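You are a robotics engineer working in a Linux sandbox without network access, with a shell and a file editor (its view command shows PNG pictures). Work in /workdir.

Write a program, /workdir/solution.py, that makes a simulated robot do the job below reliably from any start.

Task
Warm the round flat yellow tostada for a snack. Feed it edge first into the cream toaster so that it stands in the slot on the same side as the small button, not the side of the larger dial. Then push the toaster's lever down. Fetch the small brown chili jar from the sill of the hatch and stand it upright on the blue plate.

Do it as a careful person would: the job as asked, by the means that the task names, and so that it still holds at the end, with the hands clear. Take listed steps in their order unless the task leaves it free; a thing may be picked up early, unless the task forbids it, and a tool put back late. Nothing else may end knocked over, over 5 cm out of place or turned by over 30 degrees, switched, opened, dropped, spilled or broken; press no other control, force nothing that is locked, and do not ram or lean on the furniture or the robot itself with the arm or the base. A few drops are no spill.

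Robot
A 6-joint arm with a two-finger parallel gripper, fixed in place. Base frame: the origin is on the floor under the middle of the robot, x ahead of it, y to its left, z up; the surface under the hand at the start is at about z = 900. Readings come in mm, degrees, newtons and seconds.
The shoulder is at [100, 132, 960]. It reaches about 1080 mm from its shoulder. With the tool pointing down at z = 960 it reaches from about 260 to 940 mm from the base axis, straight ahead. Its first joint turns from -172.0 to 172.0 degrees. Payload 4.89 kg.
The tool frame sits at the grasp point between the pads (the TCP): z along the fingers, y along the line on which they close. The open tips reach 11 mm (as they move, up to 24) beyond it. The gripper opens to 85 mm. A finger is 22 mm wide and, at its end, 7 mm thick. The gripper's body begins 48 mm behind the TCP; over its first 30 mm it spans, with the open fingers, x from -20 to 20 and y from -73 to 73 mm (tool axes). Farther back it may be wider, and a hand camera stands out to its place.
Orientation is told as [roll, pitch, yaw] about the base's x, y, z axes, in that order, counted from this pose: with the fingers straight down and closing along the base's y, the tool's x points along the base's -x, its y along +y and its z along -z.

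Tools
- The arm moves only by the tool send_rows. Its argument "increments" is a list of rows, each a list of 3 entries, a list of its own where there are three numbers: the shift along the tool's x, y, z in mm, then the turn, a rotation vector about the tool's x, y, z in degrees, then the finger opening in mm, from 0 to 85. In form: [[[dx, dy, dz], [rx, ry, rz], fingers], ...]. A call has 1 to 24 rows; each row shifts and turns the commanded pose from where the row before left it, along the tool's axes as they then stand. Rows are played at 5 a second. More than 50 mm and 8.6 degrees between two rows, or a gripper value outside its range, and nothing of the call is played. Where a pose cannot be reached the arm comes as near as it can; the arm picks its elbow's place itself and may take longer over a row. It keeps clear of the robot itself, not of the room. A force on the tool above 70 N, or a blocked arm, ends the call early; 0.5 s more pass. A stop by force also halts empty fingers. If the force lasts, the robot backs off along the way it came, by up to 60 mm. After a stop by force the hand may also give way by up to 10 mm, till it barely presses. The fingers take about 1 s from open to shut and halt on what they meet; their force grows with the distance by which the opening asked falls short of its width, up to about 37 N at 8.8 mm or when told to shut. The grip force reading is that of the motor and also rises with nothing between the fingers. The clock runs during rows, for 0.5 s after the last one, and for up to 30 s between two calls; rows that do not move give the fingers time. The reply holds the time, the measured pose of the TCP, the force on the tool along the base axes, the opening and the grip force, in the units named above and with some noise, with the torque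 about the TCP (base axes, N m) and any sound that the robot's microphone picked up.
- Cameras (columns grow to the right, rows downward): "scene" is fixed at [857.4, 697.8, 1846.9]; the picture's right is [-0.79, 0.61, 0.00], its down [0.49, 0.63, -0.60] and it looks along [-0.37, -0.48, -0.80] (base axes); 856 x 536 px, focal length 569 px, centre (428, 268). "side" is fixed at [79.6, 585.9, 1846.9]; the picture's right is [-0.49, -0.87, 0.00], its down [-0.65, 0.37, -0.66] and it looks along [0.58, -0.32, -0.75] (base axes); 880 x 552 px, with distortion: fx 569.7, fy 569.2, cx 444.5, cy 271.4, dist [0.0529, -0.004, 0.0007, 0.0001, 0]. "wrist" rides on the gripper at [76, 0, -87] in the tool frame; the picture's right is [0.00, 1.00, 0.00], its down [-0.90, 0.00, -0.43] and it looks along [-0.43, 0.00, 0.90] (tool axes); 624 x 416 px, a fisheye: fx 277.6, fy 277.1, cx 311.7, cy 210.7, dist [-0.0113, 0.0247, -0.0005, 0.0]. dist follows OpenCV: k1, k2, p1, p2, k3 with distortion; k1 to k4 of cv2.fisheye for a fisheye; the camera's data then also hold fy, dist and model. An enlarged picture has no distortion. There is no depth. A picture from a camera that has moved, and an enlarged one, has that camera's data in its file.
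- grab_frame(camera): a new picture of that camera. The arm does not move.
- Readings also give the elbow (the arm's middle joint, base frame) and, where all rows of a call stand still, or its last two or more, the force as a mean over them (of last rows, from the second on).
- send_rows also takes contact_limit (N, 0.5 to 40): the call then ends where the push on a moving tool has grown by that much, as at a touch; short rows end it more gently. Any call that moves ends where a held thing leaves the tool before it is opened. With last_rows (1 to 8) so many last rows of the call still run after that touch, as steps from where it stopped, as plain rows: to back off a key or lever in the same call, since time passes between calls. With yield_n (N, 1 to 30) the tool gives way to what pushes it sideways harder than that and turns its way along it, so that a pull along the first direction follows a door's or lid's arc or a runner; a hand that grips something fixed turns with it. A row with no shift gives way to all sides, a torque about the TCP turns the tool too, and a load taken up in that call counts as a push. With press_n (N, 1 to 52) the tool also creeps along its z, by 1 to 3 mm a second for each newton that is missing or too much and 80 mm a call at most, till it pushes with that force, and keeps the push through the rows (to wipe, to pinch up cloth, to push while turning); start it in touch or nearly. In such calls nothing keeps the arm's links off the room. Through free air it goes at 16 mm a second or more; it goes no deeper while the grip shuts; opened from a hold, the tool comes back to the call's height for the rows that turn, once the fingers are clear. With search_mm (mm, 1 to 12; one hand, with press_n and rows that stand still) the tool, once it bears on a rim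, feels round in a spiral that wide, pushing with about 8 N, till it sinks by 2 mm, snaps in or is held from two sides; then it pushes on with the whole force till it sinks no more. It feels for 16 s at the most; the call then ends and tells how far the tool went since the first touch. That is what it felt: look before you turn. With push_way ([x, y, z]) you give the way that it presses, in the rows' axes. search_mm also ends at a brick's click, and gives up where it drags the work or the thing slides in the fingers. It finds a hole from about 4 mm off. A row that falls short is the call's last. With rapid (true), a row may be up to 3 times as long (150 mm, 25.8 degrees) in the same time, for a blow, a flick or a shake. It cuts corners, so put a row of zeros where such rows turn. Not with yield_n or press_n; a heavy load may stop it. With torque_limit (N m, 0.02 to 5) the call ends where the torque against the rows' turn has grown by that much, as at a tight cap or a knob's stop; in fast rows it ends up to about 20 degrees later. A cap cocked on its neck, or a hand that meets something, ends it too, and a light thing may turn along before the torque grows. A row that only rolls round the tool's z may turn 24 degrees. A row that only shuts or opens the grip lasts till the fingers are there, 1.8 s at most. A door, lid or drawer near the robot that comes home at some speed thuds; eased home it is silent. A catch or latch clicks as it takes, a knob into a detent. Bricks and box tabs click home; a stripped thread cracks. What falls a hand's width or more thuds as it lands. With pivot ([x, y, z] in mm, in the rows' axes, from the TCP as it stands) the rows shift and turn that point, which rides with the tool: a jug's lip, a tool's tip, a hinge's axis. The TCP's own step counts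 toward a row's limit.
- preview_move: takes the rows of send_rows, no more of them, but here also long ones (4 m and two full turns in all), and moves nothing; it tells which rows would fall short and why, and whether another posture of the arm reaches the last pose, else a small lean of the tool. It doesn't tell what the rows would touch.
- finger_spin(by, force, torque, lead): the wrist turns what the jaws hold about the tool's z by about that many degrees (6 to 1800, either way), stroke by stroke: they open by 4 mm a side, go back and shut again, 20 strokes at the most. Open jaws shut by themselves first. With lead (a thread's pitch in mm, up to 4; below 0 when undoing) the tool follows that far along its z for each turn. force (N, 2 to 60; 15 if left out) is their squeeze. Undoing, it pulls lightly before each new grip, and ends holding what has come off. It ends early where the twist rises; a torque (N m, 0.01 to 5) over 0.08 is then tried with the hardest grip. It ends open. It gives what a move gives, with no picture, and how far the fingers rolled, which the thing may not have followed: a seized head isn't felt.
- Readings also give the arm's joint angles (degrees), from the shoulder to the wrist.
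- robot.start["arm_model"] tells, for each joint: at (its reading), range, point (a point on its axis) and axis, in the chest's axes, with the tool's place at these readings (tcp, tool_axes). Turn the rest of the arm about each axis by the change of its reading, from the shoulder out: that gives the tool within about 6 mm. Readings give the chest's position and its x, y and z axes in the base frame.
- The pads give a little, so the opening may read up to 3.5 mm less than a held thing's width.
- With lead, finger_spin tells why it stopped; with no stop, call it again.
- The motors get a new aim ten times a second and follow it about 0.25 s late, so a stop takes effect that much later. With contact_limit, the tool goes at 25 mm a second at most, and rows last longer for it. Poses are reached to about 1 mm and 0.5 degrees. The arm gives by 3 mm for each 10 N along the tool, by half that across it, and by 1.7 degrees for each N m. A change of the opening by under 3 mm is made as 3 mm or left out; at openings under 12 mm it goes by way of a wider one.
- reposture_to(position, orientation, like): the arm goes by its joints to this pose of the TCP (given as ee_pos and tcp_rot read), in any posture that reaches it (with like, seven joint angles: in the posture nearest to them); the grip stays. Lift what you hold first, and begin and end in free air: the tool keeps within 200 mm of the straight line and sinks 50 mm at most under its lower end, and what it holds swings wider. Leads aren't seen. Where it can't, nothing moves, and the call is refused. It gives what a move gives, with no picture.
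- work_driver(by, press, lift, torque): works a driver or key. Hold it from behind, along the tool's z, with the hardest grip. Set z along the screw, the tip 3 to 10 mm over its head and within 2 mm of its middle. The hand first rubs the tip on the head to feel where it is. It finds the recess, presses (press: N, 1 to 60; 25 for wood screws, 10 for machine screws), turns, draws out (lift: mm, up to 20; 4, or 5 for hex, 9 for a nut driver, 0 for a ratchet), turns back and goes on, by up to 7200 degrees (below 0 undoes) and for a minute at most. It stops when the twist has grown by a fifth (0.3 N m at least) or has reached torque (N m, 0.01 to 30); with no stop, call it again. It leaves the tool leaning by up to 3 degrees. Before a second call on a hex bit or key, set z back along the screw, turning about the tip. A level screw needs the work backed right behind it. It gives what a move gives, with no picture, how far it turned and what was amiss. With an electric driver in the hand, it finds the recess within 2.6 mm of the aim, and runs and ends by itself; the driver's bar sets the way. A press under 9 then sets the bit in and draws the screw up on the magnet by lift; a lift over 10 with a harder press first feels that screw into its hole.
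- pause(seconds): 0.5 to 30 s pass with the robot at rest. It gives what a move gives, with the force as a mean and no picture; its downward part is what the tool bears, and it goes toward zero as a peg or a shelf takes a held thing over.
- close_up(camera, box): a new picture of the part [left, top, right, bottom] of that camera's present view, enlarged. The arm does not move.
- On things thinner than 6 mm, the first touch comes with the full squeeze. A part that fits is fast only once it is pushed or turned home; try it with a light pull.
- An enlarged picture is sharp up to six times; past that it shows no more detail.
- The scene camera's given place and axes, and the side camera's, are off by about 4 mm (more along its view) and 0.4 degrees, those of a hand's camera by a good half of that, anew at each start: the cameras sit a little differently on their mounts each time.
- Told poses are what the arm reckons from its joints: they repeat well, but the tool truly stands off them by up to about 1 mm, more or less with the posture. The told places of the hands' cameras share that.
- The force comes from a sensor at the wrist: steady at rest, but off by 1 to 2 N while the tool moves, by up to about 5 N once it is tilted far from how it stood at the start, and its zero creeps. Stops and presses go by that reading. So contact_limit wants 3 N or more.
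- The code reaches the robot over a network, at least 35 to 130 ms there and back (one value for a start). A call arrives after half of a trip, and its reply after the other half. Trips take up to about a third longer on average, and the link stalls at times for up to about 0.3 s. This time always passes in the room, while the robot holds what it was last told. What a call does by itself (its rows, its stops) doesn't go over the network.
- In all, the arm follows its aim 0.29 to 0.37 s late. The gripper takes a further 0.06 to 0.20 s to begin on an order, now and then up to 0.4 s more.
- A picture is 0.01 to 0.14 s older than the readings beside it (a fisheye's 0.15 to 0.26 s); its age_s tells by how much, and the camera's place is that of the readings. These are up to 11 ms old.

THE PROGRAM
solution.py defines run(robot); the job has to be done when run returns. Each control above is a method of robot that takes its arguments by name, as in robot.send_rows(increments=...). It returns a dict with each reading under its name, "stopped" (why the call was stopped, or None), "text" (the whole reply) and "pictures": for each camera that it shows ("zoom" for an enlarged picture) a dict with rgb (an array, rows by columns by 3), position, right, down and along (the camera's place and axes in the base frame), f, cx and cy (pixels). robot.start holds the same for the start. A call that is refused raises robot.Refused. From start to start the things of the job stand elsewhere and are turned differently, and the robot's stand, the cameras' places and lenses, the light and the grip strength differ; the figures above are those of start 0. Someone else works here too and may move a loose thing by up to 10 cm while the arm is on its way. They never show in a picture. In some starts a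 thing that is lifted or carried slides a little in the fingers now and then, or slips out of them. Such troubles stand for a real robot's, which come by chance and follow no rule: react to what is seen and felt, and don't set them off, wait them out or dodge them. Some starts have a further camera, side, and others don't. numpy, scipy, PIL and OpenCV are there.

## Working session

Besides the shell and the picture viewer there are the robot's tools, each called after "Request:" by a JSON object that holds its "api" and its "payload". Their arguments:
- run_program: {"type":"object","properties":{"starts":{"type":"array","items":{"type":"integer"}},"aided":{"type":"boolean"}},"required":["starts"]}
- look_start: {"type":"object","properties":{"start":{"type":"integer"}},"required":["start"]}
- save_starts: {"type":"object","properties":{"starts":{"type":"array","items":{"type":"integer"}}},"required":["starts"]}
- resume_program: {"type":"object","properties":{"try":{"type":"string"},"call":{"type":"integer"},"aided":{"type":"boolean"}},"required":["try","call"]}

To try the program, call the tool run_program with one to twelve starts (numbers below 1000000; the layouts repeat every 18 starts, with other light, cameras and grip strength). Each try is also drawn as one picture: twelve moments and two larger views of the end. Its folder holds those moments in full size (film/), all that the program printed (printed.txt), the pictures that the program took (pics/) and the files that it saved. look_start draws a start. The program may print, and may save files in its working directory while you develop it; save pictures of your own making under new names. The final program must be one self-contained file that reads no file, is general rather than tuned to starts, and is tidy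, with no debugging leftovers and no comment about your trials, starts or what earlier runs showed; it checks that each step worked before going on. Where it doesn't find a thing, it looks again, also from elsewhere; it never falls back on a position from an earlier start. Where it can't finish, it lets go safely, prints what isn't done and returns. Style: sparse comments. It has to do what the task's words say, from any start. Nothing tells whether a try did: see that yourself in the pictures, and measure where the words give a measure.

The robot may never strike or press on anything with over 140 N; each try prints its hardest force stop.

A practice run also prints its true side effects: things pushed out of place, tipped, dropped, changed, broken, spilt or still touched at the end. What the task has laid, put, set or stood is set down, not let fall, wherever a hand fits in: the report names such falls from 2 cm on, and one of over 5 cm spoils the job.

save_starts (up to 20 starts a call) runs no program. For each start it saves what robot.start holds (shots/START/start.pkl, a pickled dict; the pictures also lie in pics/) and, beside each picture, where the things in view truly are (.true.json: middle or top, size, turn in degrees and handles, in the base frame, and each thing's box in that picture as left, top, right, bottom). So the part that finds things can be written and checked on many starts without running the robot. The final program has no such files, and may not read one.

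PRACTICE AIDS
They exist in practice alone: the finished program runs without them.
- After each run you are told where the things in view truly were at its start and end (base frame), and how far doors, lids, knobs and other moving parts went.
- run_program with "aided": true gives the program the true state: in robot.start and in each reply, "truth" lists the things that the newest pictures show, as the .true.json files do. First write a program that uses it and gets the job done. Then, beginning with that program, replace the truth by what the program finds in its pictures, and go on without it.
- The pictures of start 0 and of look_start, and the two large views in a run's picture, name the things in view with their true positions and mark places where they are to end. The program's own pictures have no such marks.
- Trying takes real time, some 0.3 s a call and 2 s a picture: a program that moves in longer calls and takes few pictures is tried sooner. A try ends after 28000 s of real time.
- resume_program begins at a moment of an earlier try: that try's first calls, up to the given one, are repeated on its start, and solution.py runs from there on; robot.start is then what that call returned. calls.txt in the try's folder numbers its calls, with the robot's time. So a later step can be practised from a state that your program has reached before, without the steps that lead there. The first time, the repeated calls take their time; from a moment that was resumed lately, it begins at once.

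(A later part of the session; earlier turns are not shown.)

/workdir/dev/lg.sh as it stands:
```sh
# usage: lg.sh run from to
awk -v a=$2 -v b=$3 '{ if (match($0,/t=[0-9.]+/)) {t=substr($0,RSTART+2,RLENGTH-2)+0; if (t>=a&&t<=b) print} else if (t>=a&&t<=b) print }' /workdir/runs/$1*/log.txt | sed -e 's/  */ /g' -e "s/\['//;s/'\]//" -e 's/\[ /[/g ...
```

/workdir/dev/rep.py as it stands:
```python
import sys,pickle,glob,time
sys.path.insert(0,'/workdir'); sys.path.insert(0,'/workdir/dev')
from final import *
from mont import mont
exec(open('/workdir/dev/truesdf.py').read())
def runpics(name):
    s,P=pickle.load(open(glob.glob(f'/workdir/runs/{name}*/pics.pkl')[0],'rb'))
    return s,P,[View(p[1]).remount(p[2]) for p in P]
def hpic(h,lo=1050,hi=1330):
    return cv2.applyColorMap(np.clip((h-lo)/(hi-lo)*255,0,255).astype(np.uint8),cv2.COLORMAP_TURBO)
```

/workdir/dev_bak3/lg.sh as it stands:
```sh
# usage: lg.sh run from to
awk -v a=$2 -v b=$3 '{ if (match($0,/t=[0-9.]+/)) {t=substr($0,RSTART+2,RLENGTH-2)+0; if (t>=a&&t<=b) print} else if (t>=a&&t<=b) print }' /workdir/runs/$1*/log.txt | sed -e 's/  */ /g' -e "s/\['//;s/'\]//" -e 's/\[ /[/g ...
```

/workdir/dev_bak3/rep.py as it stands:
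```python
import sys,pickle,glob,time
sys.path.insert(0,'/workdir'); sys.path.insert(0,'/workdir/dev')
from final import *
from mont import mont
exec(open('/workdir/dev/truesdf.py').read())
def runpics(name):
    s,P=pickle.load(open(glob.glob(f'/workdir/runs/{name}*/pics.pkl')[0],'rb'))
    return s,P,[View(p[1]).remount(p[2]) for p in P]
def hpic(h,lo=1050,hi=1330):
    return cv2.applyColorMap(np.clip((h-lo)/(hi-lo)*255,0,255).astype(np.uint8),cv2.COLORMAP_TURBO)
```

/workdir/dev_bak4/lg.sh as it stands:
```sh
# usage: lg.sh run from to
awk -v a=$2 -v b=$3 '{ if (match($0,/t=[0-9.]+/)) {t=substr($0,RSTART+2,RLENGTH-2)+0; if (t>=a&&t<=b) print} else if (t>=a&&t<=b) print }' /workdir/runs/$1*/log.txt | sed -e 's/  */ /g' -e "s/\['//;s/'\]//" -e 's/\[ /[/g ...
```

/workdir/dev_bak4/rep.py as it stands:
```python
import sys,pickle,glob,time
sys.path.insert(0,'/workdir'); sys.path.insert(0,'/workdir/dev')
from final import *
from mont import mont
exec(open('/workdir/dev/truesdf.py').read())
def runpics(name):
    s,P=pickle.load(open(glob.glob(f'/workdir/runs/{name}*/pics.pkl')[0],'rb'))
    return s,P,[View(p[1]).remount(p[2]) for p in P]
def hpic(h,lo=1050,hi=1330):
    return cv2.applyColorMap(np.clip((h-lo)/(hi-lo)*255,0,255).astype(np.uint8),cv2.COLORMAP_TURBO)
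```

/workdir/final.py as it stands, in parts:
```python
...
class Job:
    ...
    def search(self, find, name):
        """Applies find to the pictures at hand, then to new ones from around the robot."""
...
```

Request:
{"api": "run_program", "payload": {"starts": [75,76,77,78,79,80,81,82,83,84,85,86]}}

```text
start 75: the program ran to its end; ended at 208 s after 116 calls; force stops 0; side effects: none; picture: runs/025_start75/film.png
truly, at the start (base frame, mm): dry tostada middle [682.0, -276.0, 902.0], turned -127.0 degrees; toaster lever middle [849.0, 29.0, 1026.0], slid to -0.0 (shut 0.0, open 76.0); chili jar middle [560.0, 802.0, 1107.0], turned 32.0 degrees; lunch plate middle [617.0, 201.0, 912.0], turned -51.0 degrees; vinegar bottle middle [495.0, 658.0, 1145.0], turned -45.0 degrees
truly, at the end (base frame, mm): dry tostada middle [849.0, 63.0, 1001.0], turned -116.0 degrees; toaster lever middle [849.0, 29.0, 951.0], slid to 75.4 (shut 0.0, open 76.0); chili jar middle [620.0, 199.0, 942.0], turned 22.0 degrees; lunch plate middle [617.0, 201.0, 912.0], turned -51.0 degrees
truly, parts that move: toaster lever slides from 0 (shut) to 76 (open) mm: -0 at the start, -0 to 76 on the way, 75.4 at the end; toaster browning dial turns from 0 (shut) to 250 (open) degrees: 100 at the start, 100 to 100 on the way, 100 at the end; toaster cancel button slides from 0 (shut) to 2 (open) mm: -0 at the start, -0 to -0 on the way, -0 at the end; top school drawer slides from 0 (shut) to 400 (open) mm: 0 at the start, 0 to 0 on the way, 0 at the end; top baking drawer slides from 0 (shut) to 400 (open) mm: 0 at the start, 0 to 0 on the way, 0 at the end
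make_room@124 room 26; push_lever@156 ; sd 0/nan pick_jar@176 ; carry_off@181 ; place_jar@201 ;

start 76: the program ran to its end; ended at 192 s after 109 calls; force stops 0; side effects: none; picture: runs/025_start76/film.png
truly, at the start (base frame, mm): dry tostada middle [581.0, -214.0, 902.0], turned -153.0 degrees; toaster lever middle [849.0, -42.0, 1026.0], slid to -0.0 (shut 0.0, open 76.0); chili jar middle [648.0, 631.0, 1107.0], turned 105.0 degrees; lunch plate middle [556.0, 114.0, 912.0], turned -61.0 degrees
truly, at the end (base frame, mm): dry tostada middle [853.0, 1.0, 999.0], turned -149.0 degrees; toaster lever middle [849.0, -42.0, 951.0], slid to 75.4 (shut 0.0, open 76.0); chili jar middle [556.0, 112.0, 942.0], turned 115.0 degrees; lunch plate middle [556.0, 114.0, 912.0], turned -61.0 degrees
truly, parts that move: toaster lever slides from 0 (shut) to 76 (open) mm: -0 at the start, -0 to 76 on the way, 75.4 at the end; toaster cancel button slides from 0 (shut) to 2 (open) mm: -0 at the start, -0 to -0 on the way, -0 at the end; toaster browning dial turns from 0 (shut) to 250 (open) degrees: 100 at the start, 100 to 100 on the way, 100 at the end; top school drawer slides from 0 (shut) to 400 (open) mm: 0 at the start, 0 to 0 on the way, 0 at the end; top baking drawer slides from 0 (shut) to 400 (open) mm: 0 at the start, 0 to 0 on the way, 0 at the end
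make_room@118 room 13; push_lever@148 ; sd 8/nan pick_jar@165 ; carry_off@169 ; place_jar@187 ;

start 77: the program ran to its end; ended at 209 s after 119 calls; force stops 0; side effects: none; picture: runs/025_start77/film.png
truly, at the start (base frame, mm): dry tostada middle [678.0, -193.0, 902.0], turned -172.0 degrees; toaster lever middle [849.0, 29.0, 1026.0], slid to -0.0 (shut 0.0, open 76.0); chili jar middle [676.0, 730.0, 1107.0], turned -131.0 degrees; lunch plate middle [605.0, 205.0, 912.0], turned -8.0 degrees
truly, at the end (base frame, mm): dry tostada middle [837.0, 69.0, 1001.0], turned -136.0 degrees; toaster lever middle [849.0, 29.0, 951.0], slid to 75.4 (shut 0.0, open 76.0); chili jar middle [607.0, 199.0, 942.0], turned -131.0 degrees; lunch plate middle [605.0, 205.0, 912.0], turned -8.0 degrees
truly, parts that move: toaster lever slides from 0 (shut) to 76 (open) mm: -0 at the start, -0 to 76 on the way, 75.4 at the end; toaster cancel button slides from 0 (shut) to 2 (open) mm: -0 at the start, -0 to -0 on the way, -0 at the end; toaster browning dial turns from 0 (shut) to 250 (open) degrees: 100 at the start, 100 to 100 on the way, 100 at the end; top school drawer slides from 0 (shut) to 400 (open) mm: 0 at the start, 0 to 0 on the way, 0 at the end; top baking drawer slides from 0 (shut) to 400 (open) mm: 0 at the start, 0 to 0 on the way, 0 at the end
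make_room@130 room 11; push_lever@159 ; sd 0/nan pick_jar@180 ; carry_off@184 ; place_jar@202 ;

start 78: the program ran to its end; ended at 208 s after 122 calls; force stops 0; side effects: none; picture: runs/025_start78/film.png
truly, at the start (base frame, mm): dry tostada middle [715.0, -185.0, 902.0], turned 56.0 degrees; left toaster slot top [851.0, 0.0, 1020.0], turned 45.0 degrees; toaster lever middle [849.0, -42.0, 1026.0], slid to -0.0 (shut 0.0, open 76.0); chili jar middle [674.0, 636.0, 1107.0], turned -2.0 degrees; lunch plate middle [559.0, 59.0, 912.0], turned -124.0 degrees
truly, at the end (base frame, mm): dry tostada middle [845.0, -7.0, 998.0], turned 19.0 degrees; toaster lever middle [849.0, -42.0, 951.0], slid to 75.4 (shut 0.0, open 76.0); chili jar middle [558.0, 59.0, 942.0], turned -2.0 degrees; lunch plate middle [559.0, 59.0, 912.0], turned -124.0 degrees
truly, parts that move: toaster lever slides from 0 (shut) to 76 (open) mm: -0 at the start, -0 to 76 on the way, 75.4 at the end; toaster cancel button slides from 0 (shut) to 2 (open) mm: -0 at the start, -0 to -0 on the way, -0 at the end; toaster browning dial turns from 0 (shut) to 250 (open) degrees: 100 at the start, 100 to 100 on the way, 100 at the end; top school drawer slides from 0 (shut) to 400 (open) mm: 0 at the start, 0 to 0 on the way, 0 at the end; top baking drawer slides from 0 (shut) to 400 (open) mm: 0 at the start, 0 to 0 on the way, 0 at the end
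make_room@135 room 19; push_lever@164 ; sd 4/nan pick_jar@182 ; carry_off@186 ; place_jar@204 ;

start 79: the program ran to its end; ended at 286 s after 154 calls; force stops 0; side effects: tostada does not stay where it was left; picture: runs/025_start79/film.png
truly, at the start (base frame, mm): dry tostada middle [622.0, -16.0, 902.0], turned -32.0 degrees; toaster lever middle [849.0, 100.0, 1026.0], slid to -0.0 (shut 0.0, open 76.0); chili jar middle [530.0, 817.0, 1107.0], turned 129.0 degrees; lunch plate middle [599.0, 286.0, 912.0], turned -25.0 degrees
truly, at the end (base frame, mm): dry tostada middle [839.0, 141.0, 1002.0], turned 47.0 degrees; toaster lever middle [849.0, 100.0, 951.0], slid to 75.4 (shut 0.0, open 76.0); chili jar middle [600.0, 281.0, 942.0], turned 108.0 degrees; lunch plate middle [599.0, 286.0, 912.0], turned -25.0 degrees; vinegar bottle middle [553.0, 748.0, 1145.0], turned -45.0 degrees; black wooden block middle [451.0, 893.0, 1197.0], turned 135.0 degrees; yellow tin middle [700.0, 672.0, 1090.0], turned 135.0 degrees
truly, parts that move: toaster lever slides from 0 (shut) to 76 (open) mm: -0 at the start, -0 to 75.5 on the way, 75.4 at the end; toaster cancel button slides from 0 (shut) to 2 (open) mm: -0 at the start, -0 to -0 on the way, -0 at the end; toaster browning dial turns from 0 (shut) to 250 (open) degrees: 100 at the start, 100 to 100 on the way, 100 at the end; top baking drawer slides from 0 (shut) to 400 (open) mm: 0 at the start, 0 to 0 on the way, 0 at the end; top school drawer slides from 0 (shut) to 400 (open) mm: 0 at the start, 0 to 0 on the way, 0 at the end
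move_bottle@166 ; move_bottle@185 ; move_bottle@185 ; make_room@185 room 6; push_lever@204 ; sd 2/nan pick_jar@223 ; carry_off@228 ; place_jar@246 ;

start 80: the program ran to its end; ended at 215 s after 122 calls; force stops 0; side effects: none; picture: runs/025_start80/film.png
truly, at the start (base frame, mm): dry tostada middle [750.0, -151.0, 902.0], turned 75.0 degrees; toaster lever middle [849.0, 29.0, 1026.0], slid to -0.0 (shut 0.0, open 76.0); chili jar middle [654.0, 508.0, 1107.0], turned 42.0 degrees; lunch plate middle [520.0, 163.0, 912.0], turned 125.0 degrees
truly, at the end (base frame, mm): dry tostada middle [840.0, 66.0, 1001.0], turned -1.0 degrees; toaster lever middle [849.0, 29.0, 951.0], slid to 75.4 (shut 0.0, open 76.0); chili jar middle [518.0, 165.0, 942.0], turned -38.0 degrees; lunch plate middle [520.0, 163.0, 912.0], turned 125.0 degrees
truly, parts that move: toaster lever slides from 0 (shut) to 76 (open) mm: -0 at the start, -0 to 76 on the way, 75.4 at the end; toaster cancel button slides from 0 (shut) to 2 (open) mm: -0 at the start, -0 to -0 on the way, -0 at the end; toaster browning dial turns from 0 (shut) to 250 (open) degrees: 100 at the start, 100 to 100 on the way, 100 at the end; top school drawer slides from 0 (shut) to 400 (open) mm: 0 at the start, 0 to 0 on the way, 0 at the end; top baking drawer slides from 0 (shut) to 400 (open) mm: 0 at the start, 0 to 0 on the way, 0 at the end
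make_room@144 room 23; push_lever@173 ; sd 12/nan pick_jar@190 ; carry_off@192 ; place_jar@210 ;

start 81: the program ran to its end; ended at 567 s after 301 calls; force stops 0; side effects: none; picture: runs/025_start81/film.png
truly, at the start (base frame, mm): dry tostada middle [660.0, -115.0, 902.0], turned -69.0 degrees; left toaster slot top [851.0, 71.0, 1020.0], turned 45.0 degrees; toaster lever middle [849.0, 29.0, 1026.0], slid to -0.0 (shut 0.0, open 76.0); chili jar middle [641.0, 747.0, 1107.0], turned 30.0 degrees; lunch plate middle [630.0, 156.0, 912.0], turned 139.0 degrees
truly, at the end (base frame, mm): dry tostada middle [849.0, 60.0, 1071.0], turned 10.0 degrees; left toaster slot top [851.0, 71.0, 1020.0], turned 45.0 degrees; toaster lever middle [849.0, 29.0, 1026.0], slid to -0.0 (shut 0.0, open 76.0); chili jar middle [631.0, 150.0, 942.0], turned 91.0 degrees; lunch plate middle [630.0, 156.0, 912.0], turned 139.0 degrees
truly, parts that move: toaster lever slides from 0 (shut) to 76 (open) mm: -0 at the start, -0 to 75.5 on the way, -0 at the end; toaster cancel button slides from 0 (shut) to 2 (open) mm: -0 at the start, -0 to -0 on the way, -0 at the end; toaster browning dial turns from 0 (shut) to 250 (open) degrees: 100 at the start, 100 to 100 on the way, 100 at the end; top school drawer slides from 0 (shut) to 400 (open) mm: 0 at the start, 0 to 0 on the way, 0 at the end; top baking drawer slides from 0 (shut) to 400 (open) mm: 0 at the start, 0 to 0 on the way, 0 at the end
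move_bottle@163 ; move_bottle@163 ; make_room@163 room 11; push_lever@181 ; sd 0/nan pick_jar@202 ; !carry_off@207 stopped in row 12: the held thing left the tool; the co; make_room@246 room 26; sd 44/nan sd 44/nan sd 44/nan !pick_jar@308 the jar keeps sliding in the fingers; make_room@332 room 19; !pick_jar@361 stopped in row 10: the held thing left the tool; the com; make_room@381 room 19; sd 2/nan pick_jar@410 ; carry_off@412 ; place_jar@429 ; make_room@450 room 25; !pick_jar@477 stopped in row 7: the held thing left the tool; the comm; make_room@501 room 21; sd 2/nan pick_jar@536 ; carry_off@538 ; place_jar@561 ;

start 82: the program ran to its end; ended at 196 s after 115 calls; force stops 0; side effects: none; picture: runs/025_start82/film.png
truly, at the start (base frame, mm): dry tostada middle [746.0, -169.0, 902.0], turned -74.0 degrees; toaster lever middle [849.0, 29.0, 1026.0], slid to -0.0 (shut 0.0, open 76.0); chili jar middle [622.0, 752.0, 1107.0], turned -73.0 degrees; lunch plate middle [466.0, 125.0, 912.0], turned -45.0 degrees
truly, at the end (base frame, mm): dry tostada middle [843.0, 74.0, 1001.0], turned 57.0 degrees; toaster lever middle [849.0, 29.0, 951.0], slid to 75.4 (shut 0.0, open 76.0); chili jar middle [466.0, 121.0, 942.0], turned -80.0 degrees; lunch plate middle [466.0, 125.0, 912.0], turned -45.0 degrees; toaster cancel button middle [753.0, -25.0, 938.0], slid to -0.0 (shut 0.0, open 2.0)
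truly, parts that move: toaster lever slides from 0 (shut) to 76 (open) mm: -0 at the start, -0 to 76 on the way, 75.4 at the end; toaster browning dial turns from 0 (shut) to 250 (open) degrees: 100 at the start, 100 to 100 on the way, 100 at the end; toaster cancel button slides from 0 (shut) to 2 (open) mm: -0 at the start, -0 to -0 on the way, -0 at the end; top school drawer slides from 0 (shut) to 400 (open) mm: 0 at the start, 0 to 0 on the way, 0 at the end; top baking drawer slides from 0 (shut) to 400 (open) mm: 0 at the start, 0 to 0 on the way, 0 at the end
make_room@124 room 26; push_lever@154 ; sd 2/nan pick_jar@172 ; carry_off@176 ; place_jar@193 ;

start 83: the program ran to its end; ended at 217 s after 125 calls; force stops 0; side effects: none; picture: runs/025_start83/film.png
truly, at the start (base frame, mm): dry tostada middle [644.0, -122.0, 902.0], turned -153.0 degrees; toaster lever middle [885.0, 64.0, 1026.0], slid to -0.0 (shut 0.0, open 76.0); chili jar middle [696.0, 742.0, 1107.0], turned -146.0 degrees; lunch plate middle [657.0, 193.0, 912.0], turned 149.0 degrees
truly, at the end (base frame, mm): dry tostada middle [884.0, 105.0, 997.0], turned -122.0 degrees; toaster lever middle [885.0, 64.0, 951.0], slid to 75.5 (shut 0.0, open 76.0); chili jar middle [655.0, 189.0, 942.0], turned -136.0 degrees; lunch plate middle [657.0, 193.0, 912.0], turned 149.0 degrees
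truly, parts that move: toaster lever slides from 0 (shut) to 76 (open) mm: -0 at the start, -0 to 76 on the way, 75.5 at the end; toaster cancel button slides from 0 (shut) to 2 (open) mm: -0 at the start, -0 to -0 on the way, -0 at the end; toaster browning dial turns from 0 (shut) to 250 (open) degrees: 100 at the start, 100 to 100 on the way, 100 at the end; top school drawer slides from 0 (shut) to 400 (open) mm: 0 at the start, 0 to 0 on the way, 0 at the end; top baking drawer slides from 0 (shut) to 400 (open) mm: 0 at the start, 0 to 0 on the way, 0 at the end
move_bottle@151 ; make_room@151 room 22; push_lever@170 ; sd 4/nan pick_jar@189 ; carry_off@193 ; place_jar@210 ;

start 84: the program ran to its end; ended at 218 s after 125 calls; force stops 0; side effects: none; picture: runs/025_start84/film.png
truly, at the start (base frame, mm): dry tostada middle [677.0, -183.0, 902.0], turned 43.0 degrees; toaster lever middle [885.0, 64.0, 1026.0], slid to -0.0 (shut 0.0, open 76.0); chili jar middle [699.0, 728.0, 1107.0], turned 46.0 degrees; lunch plate middle [663.0, 216.0, 912.0], turned -103.0 degrees
truly, at the end (base frame, mm): dry tostada middle [885.0, 90.0, 991.0], turned 41.0 degrees; toaster lever middle [885.0, 64.0, 951.0], slid to 75.4 (shut 0.0, open 76.0); chili jar middle [663.0, 214.0, 942.0], turned 57.0 degrees; lunch plate middle [663.0, 216.0, 912.0], turned -103.0 degrees
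truly, parts that move: toaster lever slides from 0 (shut) to 76 (open) mm: -0 at the start, -0 to 76 on the way, 75.4 at the end; toaster browning dial turns from 0 (shut) to 250 (open) degrees: 100 at the start, 100 to 100 on the way, 100 at the end; toaster cancel button slides from 0 (shut) to 2 (open) mm: -0 at the start, -0 to -0 on the way, -0 at the end; top school drawer slides from 0 (shut) to 400 (open) mm: 0 at the start, 0 to 0 on the way, 0 at the end; top baking drawer slides from 0 (shut) to 400 (open) mm: 0 at the start, 0 to 0 on the way, 0 at the end
move_bottle@155 ; make_room@155 room 15; push_lever@172 ; sd 6/nan pick_jar@189 ; carry_off@194 ; place_jar@211 ;

start 85: the program ran to its end; ended at 225 s after 129 calls; force stops 0; side effects: none; picture: runs/025_start85/film.png
truly, at the start (base frame, mm): dry tostada middle [795.0, -158.0, 902.0], turned -24.0 degrees; left toaster slot top [887.0, 106.0, 1020.0], turned 45.0 degrees; toaster lever middle [885.0, 64.0, 1026.0], slid to -0.0 (shut 0.0, open 76.0); chili jar middle [706.0, 754.0, 1107.0], turned 89.0 degrees; lunch plate middle [554.0, 139.0, 912.0], turned 72.0 degrees
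truly, at the end (base frame, mm): dry tostada middle [885.0, 97.0, 1001.0], turned 40.0 degrees; toaster lever middle [885.0, 64.0, 951.0], slid to 75.4 (shut 0.0, open 76.0); chili jar middle [553.0, 137.0, 942.0], turned 79.0 degrees; lunch plate middle [554.0, 139.0, 912.0], turned 72.0 degrees
truly, parts that move: toaster lever slides from 0 (shut) to 76 (open) mm: -0 at the start, -0 to 75.5 on the way, 75.4 at the end; toaster cancel button slides from 0 (shut) to 2 (open) mm: -0 at the start, -0 to -0 on the way, -0 at the end; toaster browning dial turns from 0 (shut) to 250 (open) degrees: 100 at the start, 100 to 100 on the way, 100 at the end; top school drawer slides from 0 (shut) to 400 (open) mm: 0 at the start, 0 to 0 on the way, 0 at the end; top baking drawer slides from 0 (shut) to 400 (open) mm: 0 at the start, 0 to 0 on the way, 0 at the end
move_bottle@160 ; make_room@160 room 21; push_lever@178 ; sd 0/nan pick_jar@199 ; carry_off@202 ; place_jar@221 ;

start 86: the program ran to its end; ended at 207 s after 118 calls; force stops 0; side effects: none; picture: runs/025_start86/film.png
truly, at the start (base frame, mm): dry tostada middle [566.0, -243.0, 902.0], turned 61.0 degrees; left toaster slot top [851.0, 0.0, 1020.0], turned 45.0 degrees; toaster lever middle [849.0, -42.0, 1026.0], slid to -0.0 (shut 0.0, open 76.0); chili jar middle [487.0, 599.0, 1107.0], turned -45.0 degrees; lunch plate middle [612.0, 105.0, 912.0], turned -107.0 degrees
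truly, at the end (base frame, mm): dry tostada middle [846.0, -6.0, 997.0], turned 18.0 degrees; toaster lever middle [849.0, -42.0, 951.0], slid to 75.4 (shut 0.0, open 76.0); chili jar middle [615.0, 100.0, 942.0], turned -25.0 degrees; lunch plate middle [612.0, 105.0, 912.0], turned -107.0 degrees
truly, parts that move: toaster lever slides from 0 (shut) to 76 (open) mm: -0 at the start, -0 to 76 on the way, 75.4 at the end; toaster cancel button slides from 0 (shut) to 2 (open) mm: -0 at the start, -0 to -0 on the way, -0 at the end; toaster browning dial turns from 0 (shut) to 250 (open) degrees: 100 at the start, 100 to 100 on the way, 100 at the end; top school drawer slides from 0 (shut) to 400 (open) mm: 0 at the start, 0 to 0 on the way, 0 at the end; top baking drawer slides from 0 (shut) to 400 (open) mm: 0 at the start, 0 to 0 on the way, 0 at the end
make_room@125 room 19; push_lever@159 ; sd 4/nan pick_jar@176 ; carry_off@182 ; place_jar@200 ;
```

```bash
cd /workdir && for s in 75 76 77 78 79 80; do echo $s $(tail -1 runs/025_start$s/calls.txt) $(grep push_lever runs/025_start$s/log.txt | grep -n "" | awk '{print $3,$6}' | tr '\n' ' '); done; cat > solution.py <<'E'
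def run(robot):
    print(robot.start["time_s"], list(robot.start))
    for k in range(45):
        r = robot.pause(seconds=2)
        if "sound" in r["text"].lower() or "heard" in r["text"].lower() or "micro" in r["text"].lower():
            print(r["time_s"], list(r), r["text"][-300:]); break
E
```

```text
75 116 207.9 s send_rows t=138.7 329.7 t=142.1 -70.3 t=143.5 -63.1 t=144.9 -63.2 t=150.1 -63.8 t=151.7 -70.9 t=153.5 -112.8 t=154.9 -125. t=155.9 -124.9
76 109 191.7 s send_rows t=135.5 -143.9 t=136.8 -136.6 t=141.9 -135.5 t=143.5 -145. t=145.2 -186.7 t=146.6 -199. t=147.5 -199.
77 119 208.8 s send_rows t=146.6 -70.5 t=148.0 -64.6 t=153.1 -63.8 t=154.7 -73.7 t=156.4 -114.6 t=157.8 -127.3 t=158.7 -127.2
78 122 208.1 s send_rows t=151.9 -142.7 t=153.2 -135.5 t=158.2 -135.5 t=159.7 -145.1 t=161.4 -185.7 t=162.7 -198.7 t=163.6 -198.6
79 154 286.3 s send_rows t=190.2 1.5 t=191.5 9.1 t=192.9 8. t=198.3 8.6 t=199.8 1.0377e+03] t=201.6 -41.2 t=202.9 -54. t=203.9 -53.9
80 122 215.0 s send_rows t=160.7 -72. t=162.1 -65.6 t=167.2 -65.2 t=168.8 -73.9 t=170.6 -115.1 t=172.0 -128.3 t=173.0 -128.2
```

View /workdir/runs/025_start79/film.png

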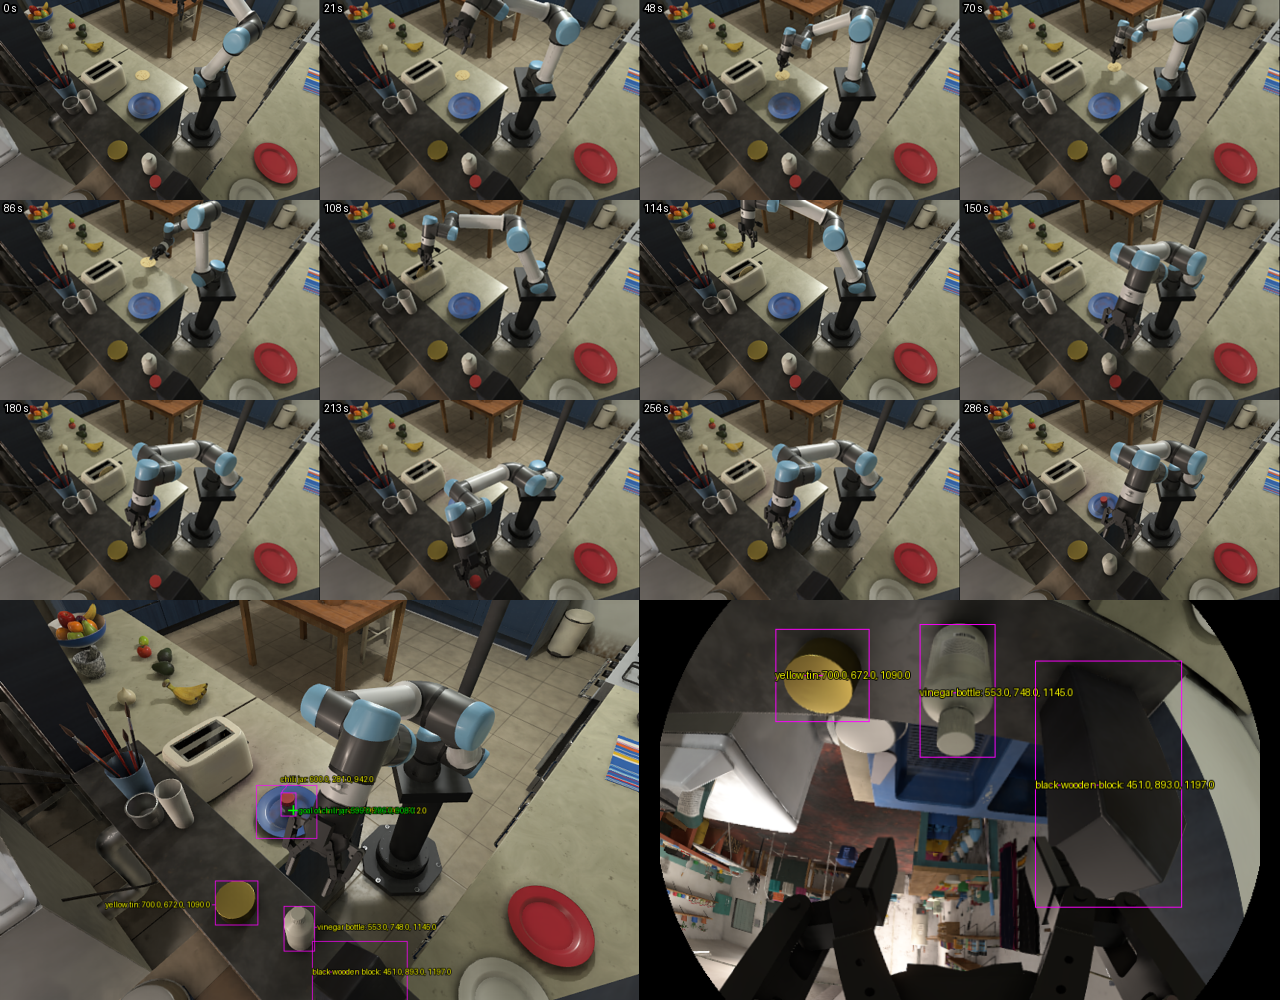

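Request:
{"api": "resume_program", "payload": {"try": "025_start79", "call": 154}}

```text
start 79: the program ran to its end; ended at 302 s after 6 calls; force stops 0; side effects: none; picture: runs/026_start79/film.png
truly, at the start (base frame, mm): dry tostada middle [622.0, -16.0, 902.0], turned -32.0 degrees; toaster lever middle [849.0, 100.0, 1026.0], slid to -0.0 (shut 0.0, open 76.0); chili jar middle [530.0, 817.0, 1107.0], turned 129.0 degrees; lunch plate middle [599.0, 286.0, 912.0], turned -25.0 degrees
truly, at the end (base frame, mm): dry tostada middle [850.0, 131.0, 1073.0], turned 34.0 degrees; toaster lever middle [849.0, 100.0, 1026.0], slid to -0.0 (shut 0.0, open 76.0); chili jar middle [600.0, 281.0, 942.0], turned 108.0 degrees; lunch plate middle [599.0, 286.0, 912.0], turned -25.0 degrees; vinegar bottle middle [553.0, 748.0, 1145.0], turned -45.0 degrees; black wooden block middle [451.0, 893.0, 1197.0], turned 135.0 degrees; yellow tin middle [700.0, 672.0, 1090.0], turned 135.0 degrees
truly, parts that move: toaster lever slides from 0 (shut) to 76 (open) mm: -0 at the start, -0 to 75.5 on the way, -0 at the end; toaster browning dial turns from 0 (shut) to 250 (open) degrees: 100 at the start, 100 to 100 on the way, 100 at the end; top school drawer slides from 0 (shut) to 400 (open) mm: 0 at the start, 0 to 0 on the way, 0 at the end; top baking drawer slides from 0 (shut) to 400 (open) mm: 0 at the start, 0 to 0 on the way, 0 at the end
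286.3 ['stopped', 'text', 'time_s', 'ee_pos', 'tcp_rot', 'force', 'mean force', 'torque', 'finger_gap', 'gripper_force', 'joint angles', 'elbow', "joints allow a turn about the tool's z of", 'chest position', 'chest axes', 'pictures', 'arm_model']
301.8 ['stopped', 'text', 'time_s', 'ee_pos', 'tcp_rot', 'force', 'mean force', 'torque', 'finger_gap', 'gripper_force', 'joint angles', 'elbow', 'chest position', 'chest axes', 'heard', 'pictures'] , 0.1]
mean force: [-0.4, -0.66, 0.03]
torque: [0.05, -0.05, 0.05]
finger_gap: 64.5
gripper_force: 0.0
joint angles: [46.7, 38.2, 0.0, 27.3, 102.5, 85.0, -8.9]
elbow: [235.2, 196.1, 1293.9]
chest position: [-0.0, -0.1, 960.2]
chest axes: [[1.0, 0.0, 0.0], [0.0, 1.0, 0.0], [0.0, 0.0, 1.0]]
heard: pop
```

```bash
cd /workdir && sed -n '128,154p' runs/025_start79/calls.txt | awk '{printf "%s:%s ",$1,$2}'; cat > solution.py <<'E'
def run(robot):
    print(robot.start["time_s"])
E
```

```text
128:236.6 129:236.7 130:241.1 131:242.6 132:244.6 133:246.5 134:247.5 135:247.6 136:251.3 137:253.2 138:256.0 139:257.8 140:259.4 141:262.1 142:263.9 143:265.4 144:267.6 145:269.2 146:270.9 147:273.7 148:275.4 149:276.8 150:279.4 151:281.2 152:282.7 153:284.9 154:286.3 
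```

Request:
{"api": "resume_program", "payload": {"try": "025_start79", "call": 154}}

```text
start 79: the program ran to its end; ended at 286 s after 0 calls; force stops 0; side effects: tostada does not stay where it was left; picture: runs/027_start79/film.png
truly, at the start (base frame, mm): dry tostada middle [622.0, -16.0, 902.0], turned -32.0 degrees; toaster lever middle [849.0, 100.0, 1026.0], slid to -0.0 (shut 0.0, open 76.0); chili jar middle [530.0, 817.0, 1107.0], turned 129.0 degrees; lunch plate middle [599.0, 286.0, 912.0], turned -25.0 degrees
truly, at the end (base frame, mm): chili jar middle [600.0, 281.0, 942.0], turned 108.0 degrees; lunch plate middle [599.0, 286.0, 912.0], turned -25.0 degrees; vinegar bottle middle [553.0, 748.0, 1145.0], turned -45.0 degrees; black wooden block middle [451.0, 893.0, 1197.0], turned 135.0 degrees; yellow tin middle [700.0, 672.0, 1090.0], turned 135.0 degrees
truly, parts that move: toaster lever slides from 0 (shut) to 76 (open) mm: -0 at the start, -0 to -0 on the way, -0 at the end
286.3
```

Request:
{"api": "resume_program", "payload": {"try": "025_start79", "call": 145}}

```text
start 79: the program ran to its end; ended at 269 s after 0 calls; force stops 0; side effects: vinegar bottle o1 was pushed out of place; picture: runs/028_start79/film.png
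truly, at the start (base frame, mm): dry tostada middle [622.0, -16.0, 902.0], turned -32.0 degrees; toaster lever middle [849.0, 100.0, 1026.0], slid to -0.0 (shut 0.0, open 76.0); chili jar middle [530.0, 817.0, 1107.0], turned 129.0 degrees; lunch plate middle [599.0, 286.0, 912.0], turned -25.0 degrees
truly, at the end (base frame, mm): dry tostada middle [839.0, 141.0, 1002.0], turned 47.0 degrees; toaster lever middle [849.0, 100.0, 951.0], slid to 75.4 (shut 0.0, open 76.0); chili jar middle [600.0, 281.0, 942.0], turned 108.0 degrees; lunch plate middle [599.0, 286.0, 912.0], turned -25.0 degrees; vinegar bottle middle [552.0, 677.0, 1145.0], turned -45.0 degrees; black wooden block middle [451.0, 893.0, 1197.0], turned 135.0 degrees; yellow tin middle [700.0, 672.0, 1090.0], turned 135.0 degrees
truly, parts that move: toaster lever slides from 0 (shut) to 76 (open) mm: -0 at the start, -0 to 75.5 on the way, 75.4 at the end; toaster browning dial turns from 0 (shut) to 250 (open) degrees: 100 at the start, 100 to 100 on the way, 100 at the end; top school drawer slides from 0 (shut) to 400 (open) mm: 0 at the start, 0 to 0 on the way, 0 at the end; top baking drawer slides from 0 (shut) to 400 (open) mm: 0 at the start, 0 to 0 on the way, 0 at the end
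269.2
```

Request:
{"api": "resume_program", "payload": {"try": "025_start79", "call": 150}}

```text
start 79: the program ran to its end; ended at 279 s after 0 calls; force stops 0; side effects: vinegar bottle o1 is still touched; picture: runs/029_start79/film.png
truly, at the start (base frame, mm): dry tostada middle [622.0, -16.0, 902.0], turned -32.0 degrees; toaster lever middle [849.0, 100.0, 1026.0], slid to -0.0 (shut 0.0, open 76.0); chili jar middle [530.0, 817.0, 1107.0], turned 129.0 degrees; lunch plate middle [599.0, 286.0, 912.0], turned -25.0 degrees
truly, at the end (base frame, mm): chili jar middle [600.0, 281.0, 942.0], turned 108.0 degrees; lunch plate middle [599.0, 286.0, 912.0], turned -25.0 degrees; vinegar bottle middle [553.0, 747.0, 1151.0], turned -45.0 degrees; black wooden block middle [451.0, 893.0, 1197.0], turned 135.0 degrees; yellow tin middle [700.0, 672.0, 1090.0], turned 135.0 degrees
truly, parts that move: toaster lever slides from 0 (shut) to 76 (open) mm: -0 at the start, -0 to -0 on the way, -0 at the end
279.4
```

```bash
cd /workdir && python3 - <<'E'
import glob,re,os
# pop times from aided logs: tostada jumps up
for f in sorted(glob.glob('runs/*/log.txt')):
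    L=open(f).read().split('\n'); latch=None; last=None
    for l in L:
        m=re.search(r't=([\d.]+) p=\[\s*\S+\s+\S+\s+(\S+?)\s*\]',l)
        if not m: continue
        t=float(m[1])
        if "push_lever" in l and float(m[2])<1015 and latch is None: latch=t
        z=re.search(r'\| \[\s*\S+\s+\S+\s+(\S+?)\s*\]',l)
        if latch and z and z[1]!='nan':
            if float(z[1])>1050 and last and t>latch+30: print(f.split('/')[1],'between %.0f and %.0f'%(last-latch,t-latch)); break
            last=t
E
bash dev/lg.sh 025_start79 190 205 | cut -c1-120; bash dev/lg.sh 025_start81 198 310 | cut -c1-150 | grep -v survey
```

```text
014_start36 between 102 and 104
014_start39 between 102 and 104
014_start43 between 100 and 115
016_start50 between 100 and 105
020_start39 between 98 and 111
 push_lever t=190.2 p=[749.4 1.5 1126.2] F=[0.8 -0.5 -0.1] gap=0.0/30 [nan nan nan]/None 
 push_lever t=191.5 p=[758.3 9.1 1101.2] F=[0 -0.4 0.6] gap=0.0/30 [nan nan nan]/None 
 push_lever t=192.9 p=[757.4 8 1101.4] F=[0.4 -0.7 0.5] gap=0.0/30 [nan nan nan]/None 
 push_lever t=198.3 p=[758.1 8.6 1013.3] F=[0.3 -1.4 2 ] gap=0.0/26 stopped in row 22: the force on the tool changed by 
 push_lever t=199.8 p=[7.4930e+02 3.0000e-01 1.0377e+03] F=[0.2 -1.2 -1.2] gap=0.0/30 [nan nan nan]/None 
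 push_lever t=201.6 p=[708.2 -41.2 1119.8] F=[0.6 -0.1 -0.7] gap=0.0/30 [nan nan nan]/None 
 push_lever t=202.9 p=[695.1 -54 1145.1] F=[0.6 -0.2 -0.5] gap=0.0/29 [nan nan nan]/None 
 push_lever t=203.9 p=[695.2 -53.9 1145 ] F=[0.7 -0.4 -0.8] gap=0.0/30 [nan nan nan]/None 
push_lever@204 
 pick_jar t=198.3 p=[640.9 747.6 1116.8] F=[-3.3 -3 -0.4] gap=45.2/41 [nan nan nan]/None 
 pick_jar t=201.1 p=[629.1 739.8 1178.8] F=[-2.7 -2.4 -2.5] gap=45.2/41 [nan nan nan]/None 
 pick_jar t=202.0 p=[629.1 739.9 1178.9] F=[-2.4 -2.6 -2.5] gap=45.2/41 [nan nan nan]/None 
pick_jar@202 
 carry_off t=203.6 p=[625.1 736.2 1201.9] F=[-2.8 -1.9 -1.8] gap=45.2/41 [nan nan nan]/None 
 carry_off t=206.8 p=[738.3 492.7 1204.2] F=[-2.2 0 -1.6] gap=33.8/0 stopped in row 12: the held thing left the tool; th[nan nan nan]/None 
!carry_off@207 stopped in row 12: the held thing left the tool; the commanded pose is now the measured one
 [] t=208.1 p=[738.2 492.7 1204.3] F=[-2.1 0.1 -1.8] gap=0.0/34 [nan nan nan]/None 
 [] t=210.4 p=[689.3 475.9 1334.2] F=[-2.5 0 -2.4] gap=0.0/33 [nan nan nan]/None 
make_room@246 room 26
 pick_jar t=261.6 p=[667.2 478.8 1316.2] F=[-0.9 1.4 -1.3] gap=68.0/0 [nan nan nan]/None 
 pick_jar t=265.0 p=[766.3 503.8 1259 ] F=[-1.4 0.7 -1.1] gap=68.0/0 [nan nan nan]/None 
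 pick_jar t=267.0 p=[794.2 517.1 1153.4] F=[-1 0.4 -1.5] gap=68.0/0 [nan nan nan]/None 
 pick_jar t=267.9 p=[794.3 516.9 1153.2] F=[-1 -0.1 -1.4] gap=68.0/0 [nan nan nan]/None 
 pick_jar t=271.2 p=[799.2 518.7 1104.3] F=[-0.9 0.6 -1.2] gap=68.0/0 [nan nan nan]/None 
 pick_jar t=273.6 p=[799.5 519 1104.5] F=[-1.3 0.5 -1.1] gap=42.2/41 [nan nan nan]/None 
 pick_jar t=276.4 p=[788.4 514.2 1167.6] F=[-1.5 0.8 -2.3] gap=42.2/41 [nan nan nan]/None 
 pick_jar t=277.4 p=[788.5 514.2 1167.6] F=[-1.6 0.8 -2 ] gap=42.2/41 [nan nan nan]/None 
 pick_jar t=281.2 p=[799.8 518 1104.7] F=[-0.8 0.1 -1.5] gap=42.2/41 [nan nan nan]/None 
 pick_jar t=282.8 p=[799.8 518 1104.7] F=[-1 0.4 -0.7] gap=68.8/0 [nan nan nan]/None 
 pick_jar t=284.2 p=[798.7 518.6 1104.7] F=[-0.7 0.3 -1.3] gap=68.8/0 [nan nan nan]/None 
 pick_jar t=286.6 p=[798.7 518.5 1104.8] F=[-1.1 0.2 -1.1] gap=42.6/40 [nan nan nan]/None 
 pick_jar t=289.5 p=[787.3 513.3 1167.1] F=[-1.1 0.6 -2.6] gap=42.6/40 [nan nan nan]/None 
 pick_jar t=290.4 p=[787.4 513.3 1166.9] F=[-1.2 0.4 -2.5] gap=42.6/40 [nan nan nan]/None 
 pick_jar t=294.3 p=[800.2 518.2 1105.2] F=[-0.9 0.2 -1.9] gap=42.6/40 [nan nan nan]/None 
 pick_jar t=295.7 p=[800.2 518.1 1105.2] F=[-1 0.1 -0.8] gap=68.0/0 [nan nan nan]/None 
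 pick_jar t=297.0 p=[799.6 518.5 1104.4] F=[-1 0.5 -0.8] gap=68.0/0 [nan nan nan]/None 
 pick_jar t=299.3 p=[799.6 518.3 1104.4] F=[-0.7 0.6 -0.8] gap=42.6/41 [nan nan nan]/None 
 pick_jar t=302.1 p=[788.1 513.9 1166.1] F=[-1.1 0.4 -2.6] gap=42.6/41 [nan nan nan]/None 
 pick_jar t=303.0 p=[788.2 513.7 1166.1] F=[-1.1 0.2 -2.3] gap=42.6/42 [nan nan nan]/None 
 pick_jar t=306.9 p=[799.3 518.4 1104.3] F=[-0.8 0.1 -1.6] gap=42.6/41 [nan nan nan]/None 
 pick_jar t=308.2 p=[799.3 518.4 1104.4] F=[-0.9 0.1 -0.9] gap=68.0/0 [nan nan nan]/None 
!pick_jar@308 the jar keeps sliding in the fingers
 [] t=309.6 p=[799.3 518.4 1104.3] F=[-1.1 0.1 -0.9] gap=68.0/0 [nan nan nan]/None 
```

```bash
cd /workdir; cat > /tmp/t6.py <<'E'
exec(open('/workdir/dev/rep.py').read())
s,P,W=runpics('025_start81')
idx=[i for i,p in enumerate(P) if p[0][-1:]==['pick_jar']]
print(idx)
ims=[cv2.resize(W[i].rgb[100:400,112:512,::-1],(300,225)) for i in idx[:15]]
ims+=[ims[0]*0]*(15-len(ims))
cv2.imwrite('/tmp/a.png',np.vstack([np.hstack(ims[k:k+5]) for k in (0,5,10)]))
E
python3 /tmp/t6.py;  bash dev/lg.sh 025_start81 345 482 | cut -c1-150 | grep -v survey | grep -v "^ \[\]" | sed 's/\[nan.*//' | awk 'NR%1==0' | grep -E "gap=(4|3|2)[0-9]\.|@"
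```

```text
[21, 22, 30, 31, 32, 33, 39, 45, 46, 55, 61, 62]
 pick_jar t=357.8 p=[802.1 520.5 1099.9] F=[-0.7 0.8 -0.8] gap=41.4/41 
!pick_jar@361 stopped in row 10: the held thing left the tool; the commanded pose is now the measured one
make_room@381 room 19
 pick_jar t=406.5 p=[772.4 504.5 1100.6] F=[-0.7 -0.2 -0.4] gap=42.2/41 
 pick_jar t=409.2 p=[761.4 498.9 1164.3] F=[-0.8 -0.3 -2.8] gap=42.2/41 
 pick_jar t=410.2 p=[761.4 498.9 1164.1] F=[-0.8 0 -2.6] gap=42.2/40 
pick_jar@410 
 carry_off t=411.9 p=[774.6 460.8 1164.1] F=[-1.2 0.2 -2.1] gap=42.2/41 
carry_off@412 
 place_jar t=415.2 p=[625.3 119.9 1159.2] F=[-1.2 -0.7 -1.7] gap=42.2/41 
 place_jar t=416.2 p=[625.4 120 1159.2] F=[-1.3 -0.6 -1.4] gap=42.2/40 
 place_jar t=418.9 p=[630 152.9 980.2] F=[-1.6 -0.5 -1.7] gap=42.2/41 
 place_jar t=419.8 p=[629.9 152.7 980.2] F=[-1.6 -0.5 -1.7] gap=42.2/41 
 place_jar t=424.1 p=[630.8 152.5 937.3] F=[-1.2 -0.7 -0.3] gap=42.2/40 stopped in row 18: the force on the tool changed
place_jar@429 
make_room@450 room 25
 pick_jar t=475.0 p=[632.4 161.4 933.9] F=[-0.8 -2.2 4.7] gap=42.9/40 
!pick_jar@477 stopped in row 7: the held thing left the tool; the commanded pose is now the measured one
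```

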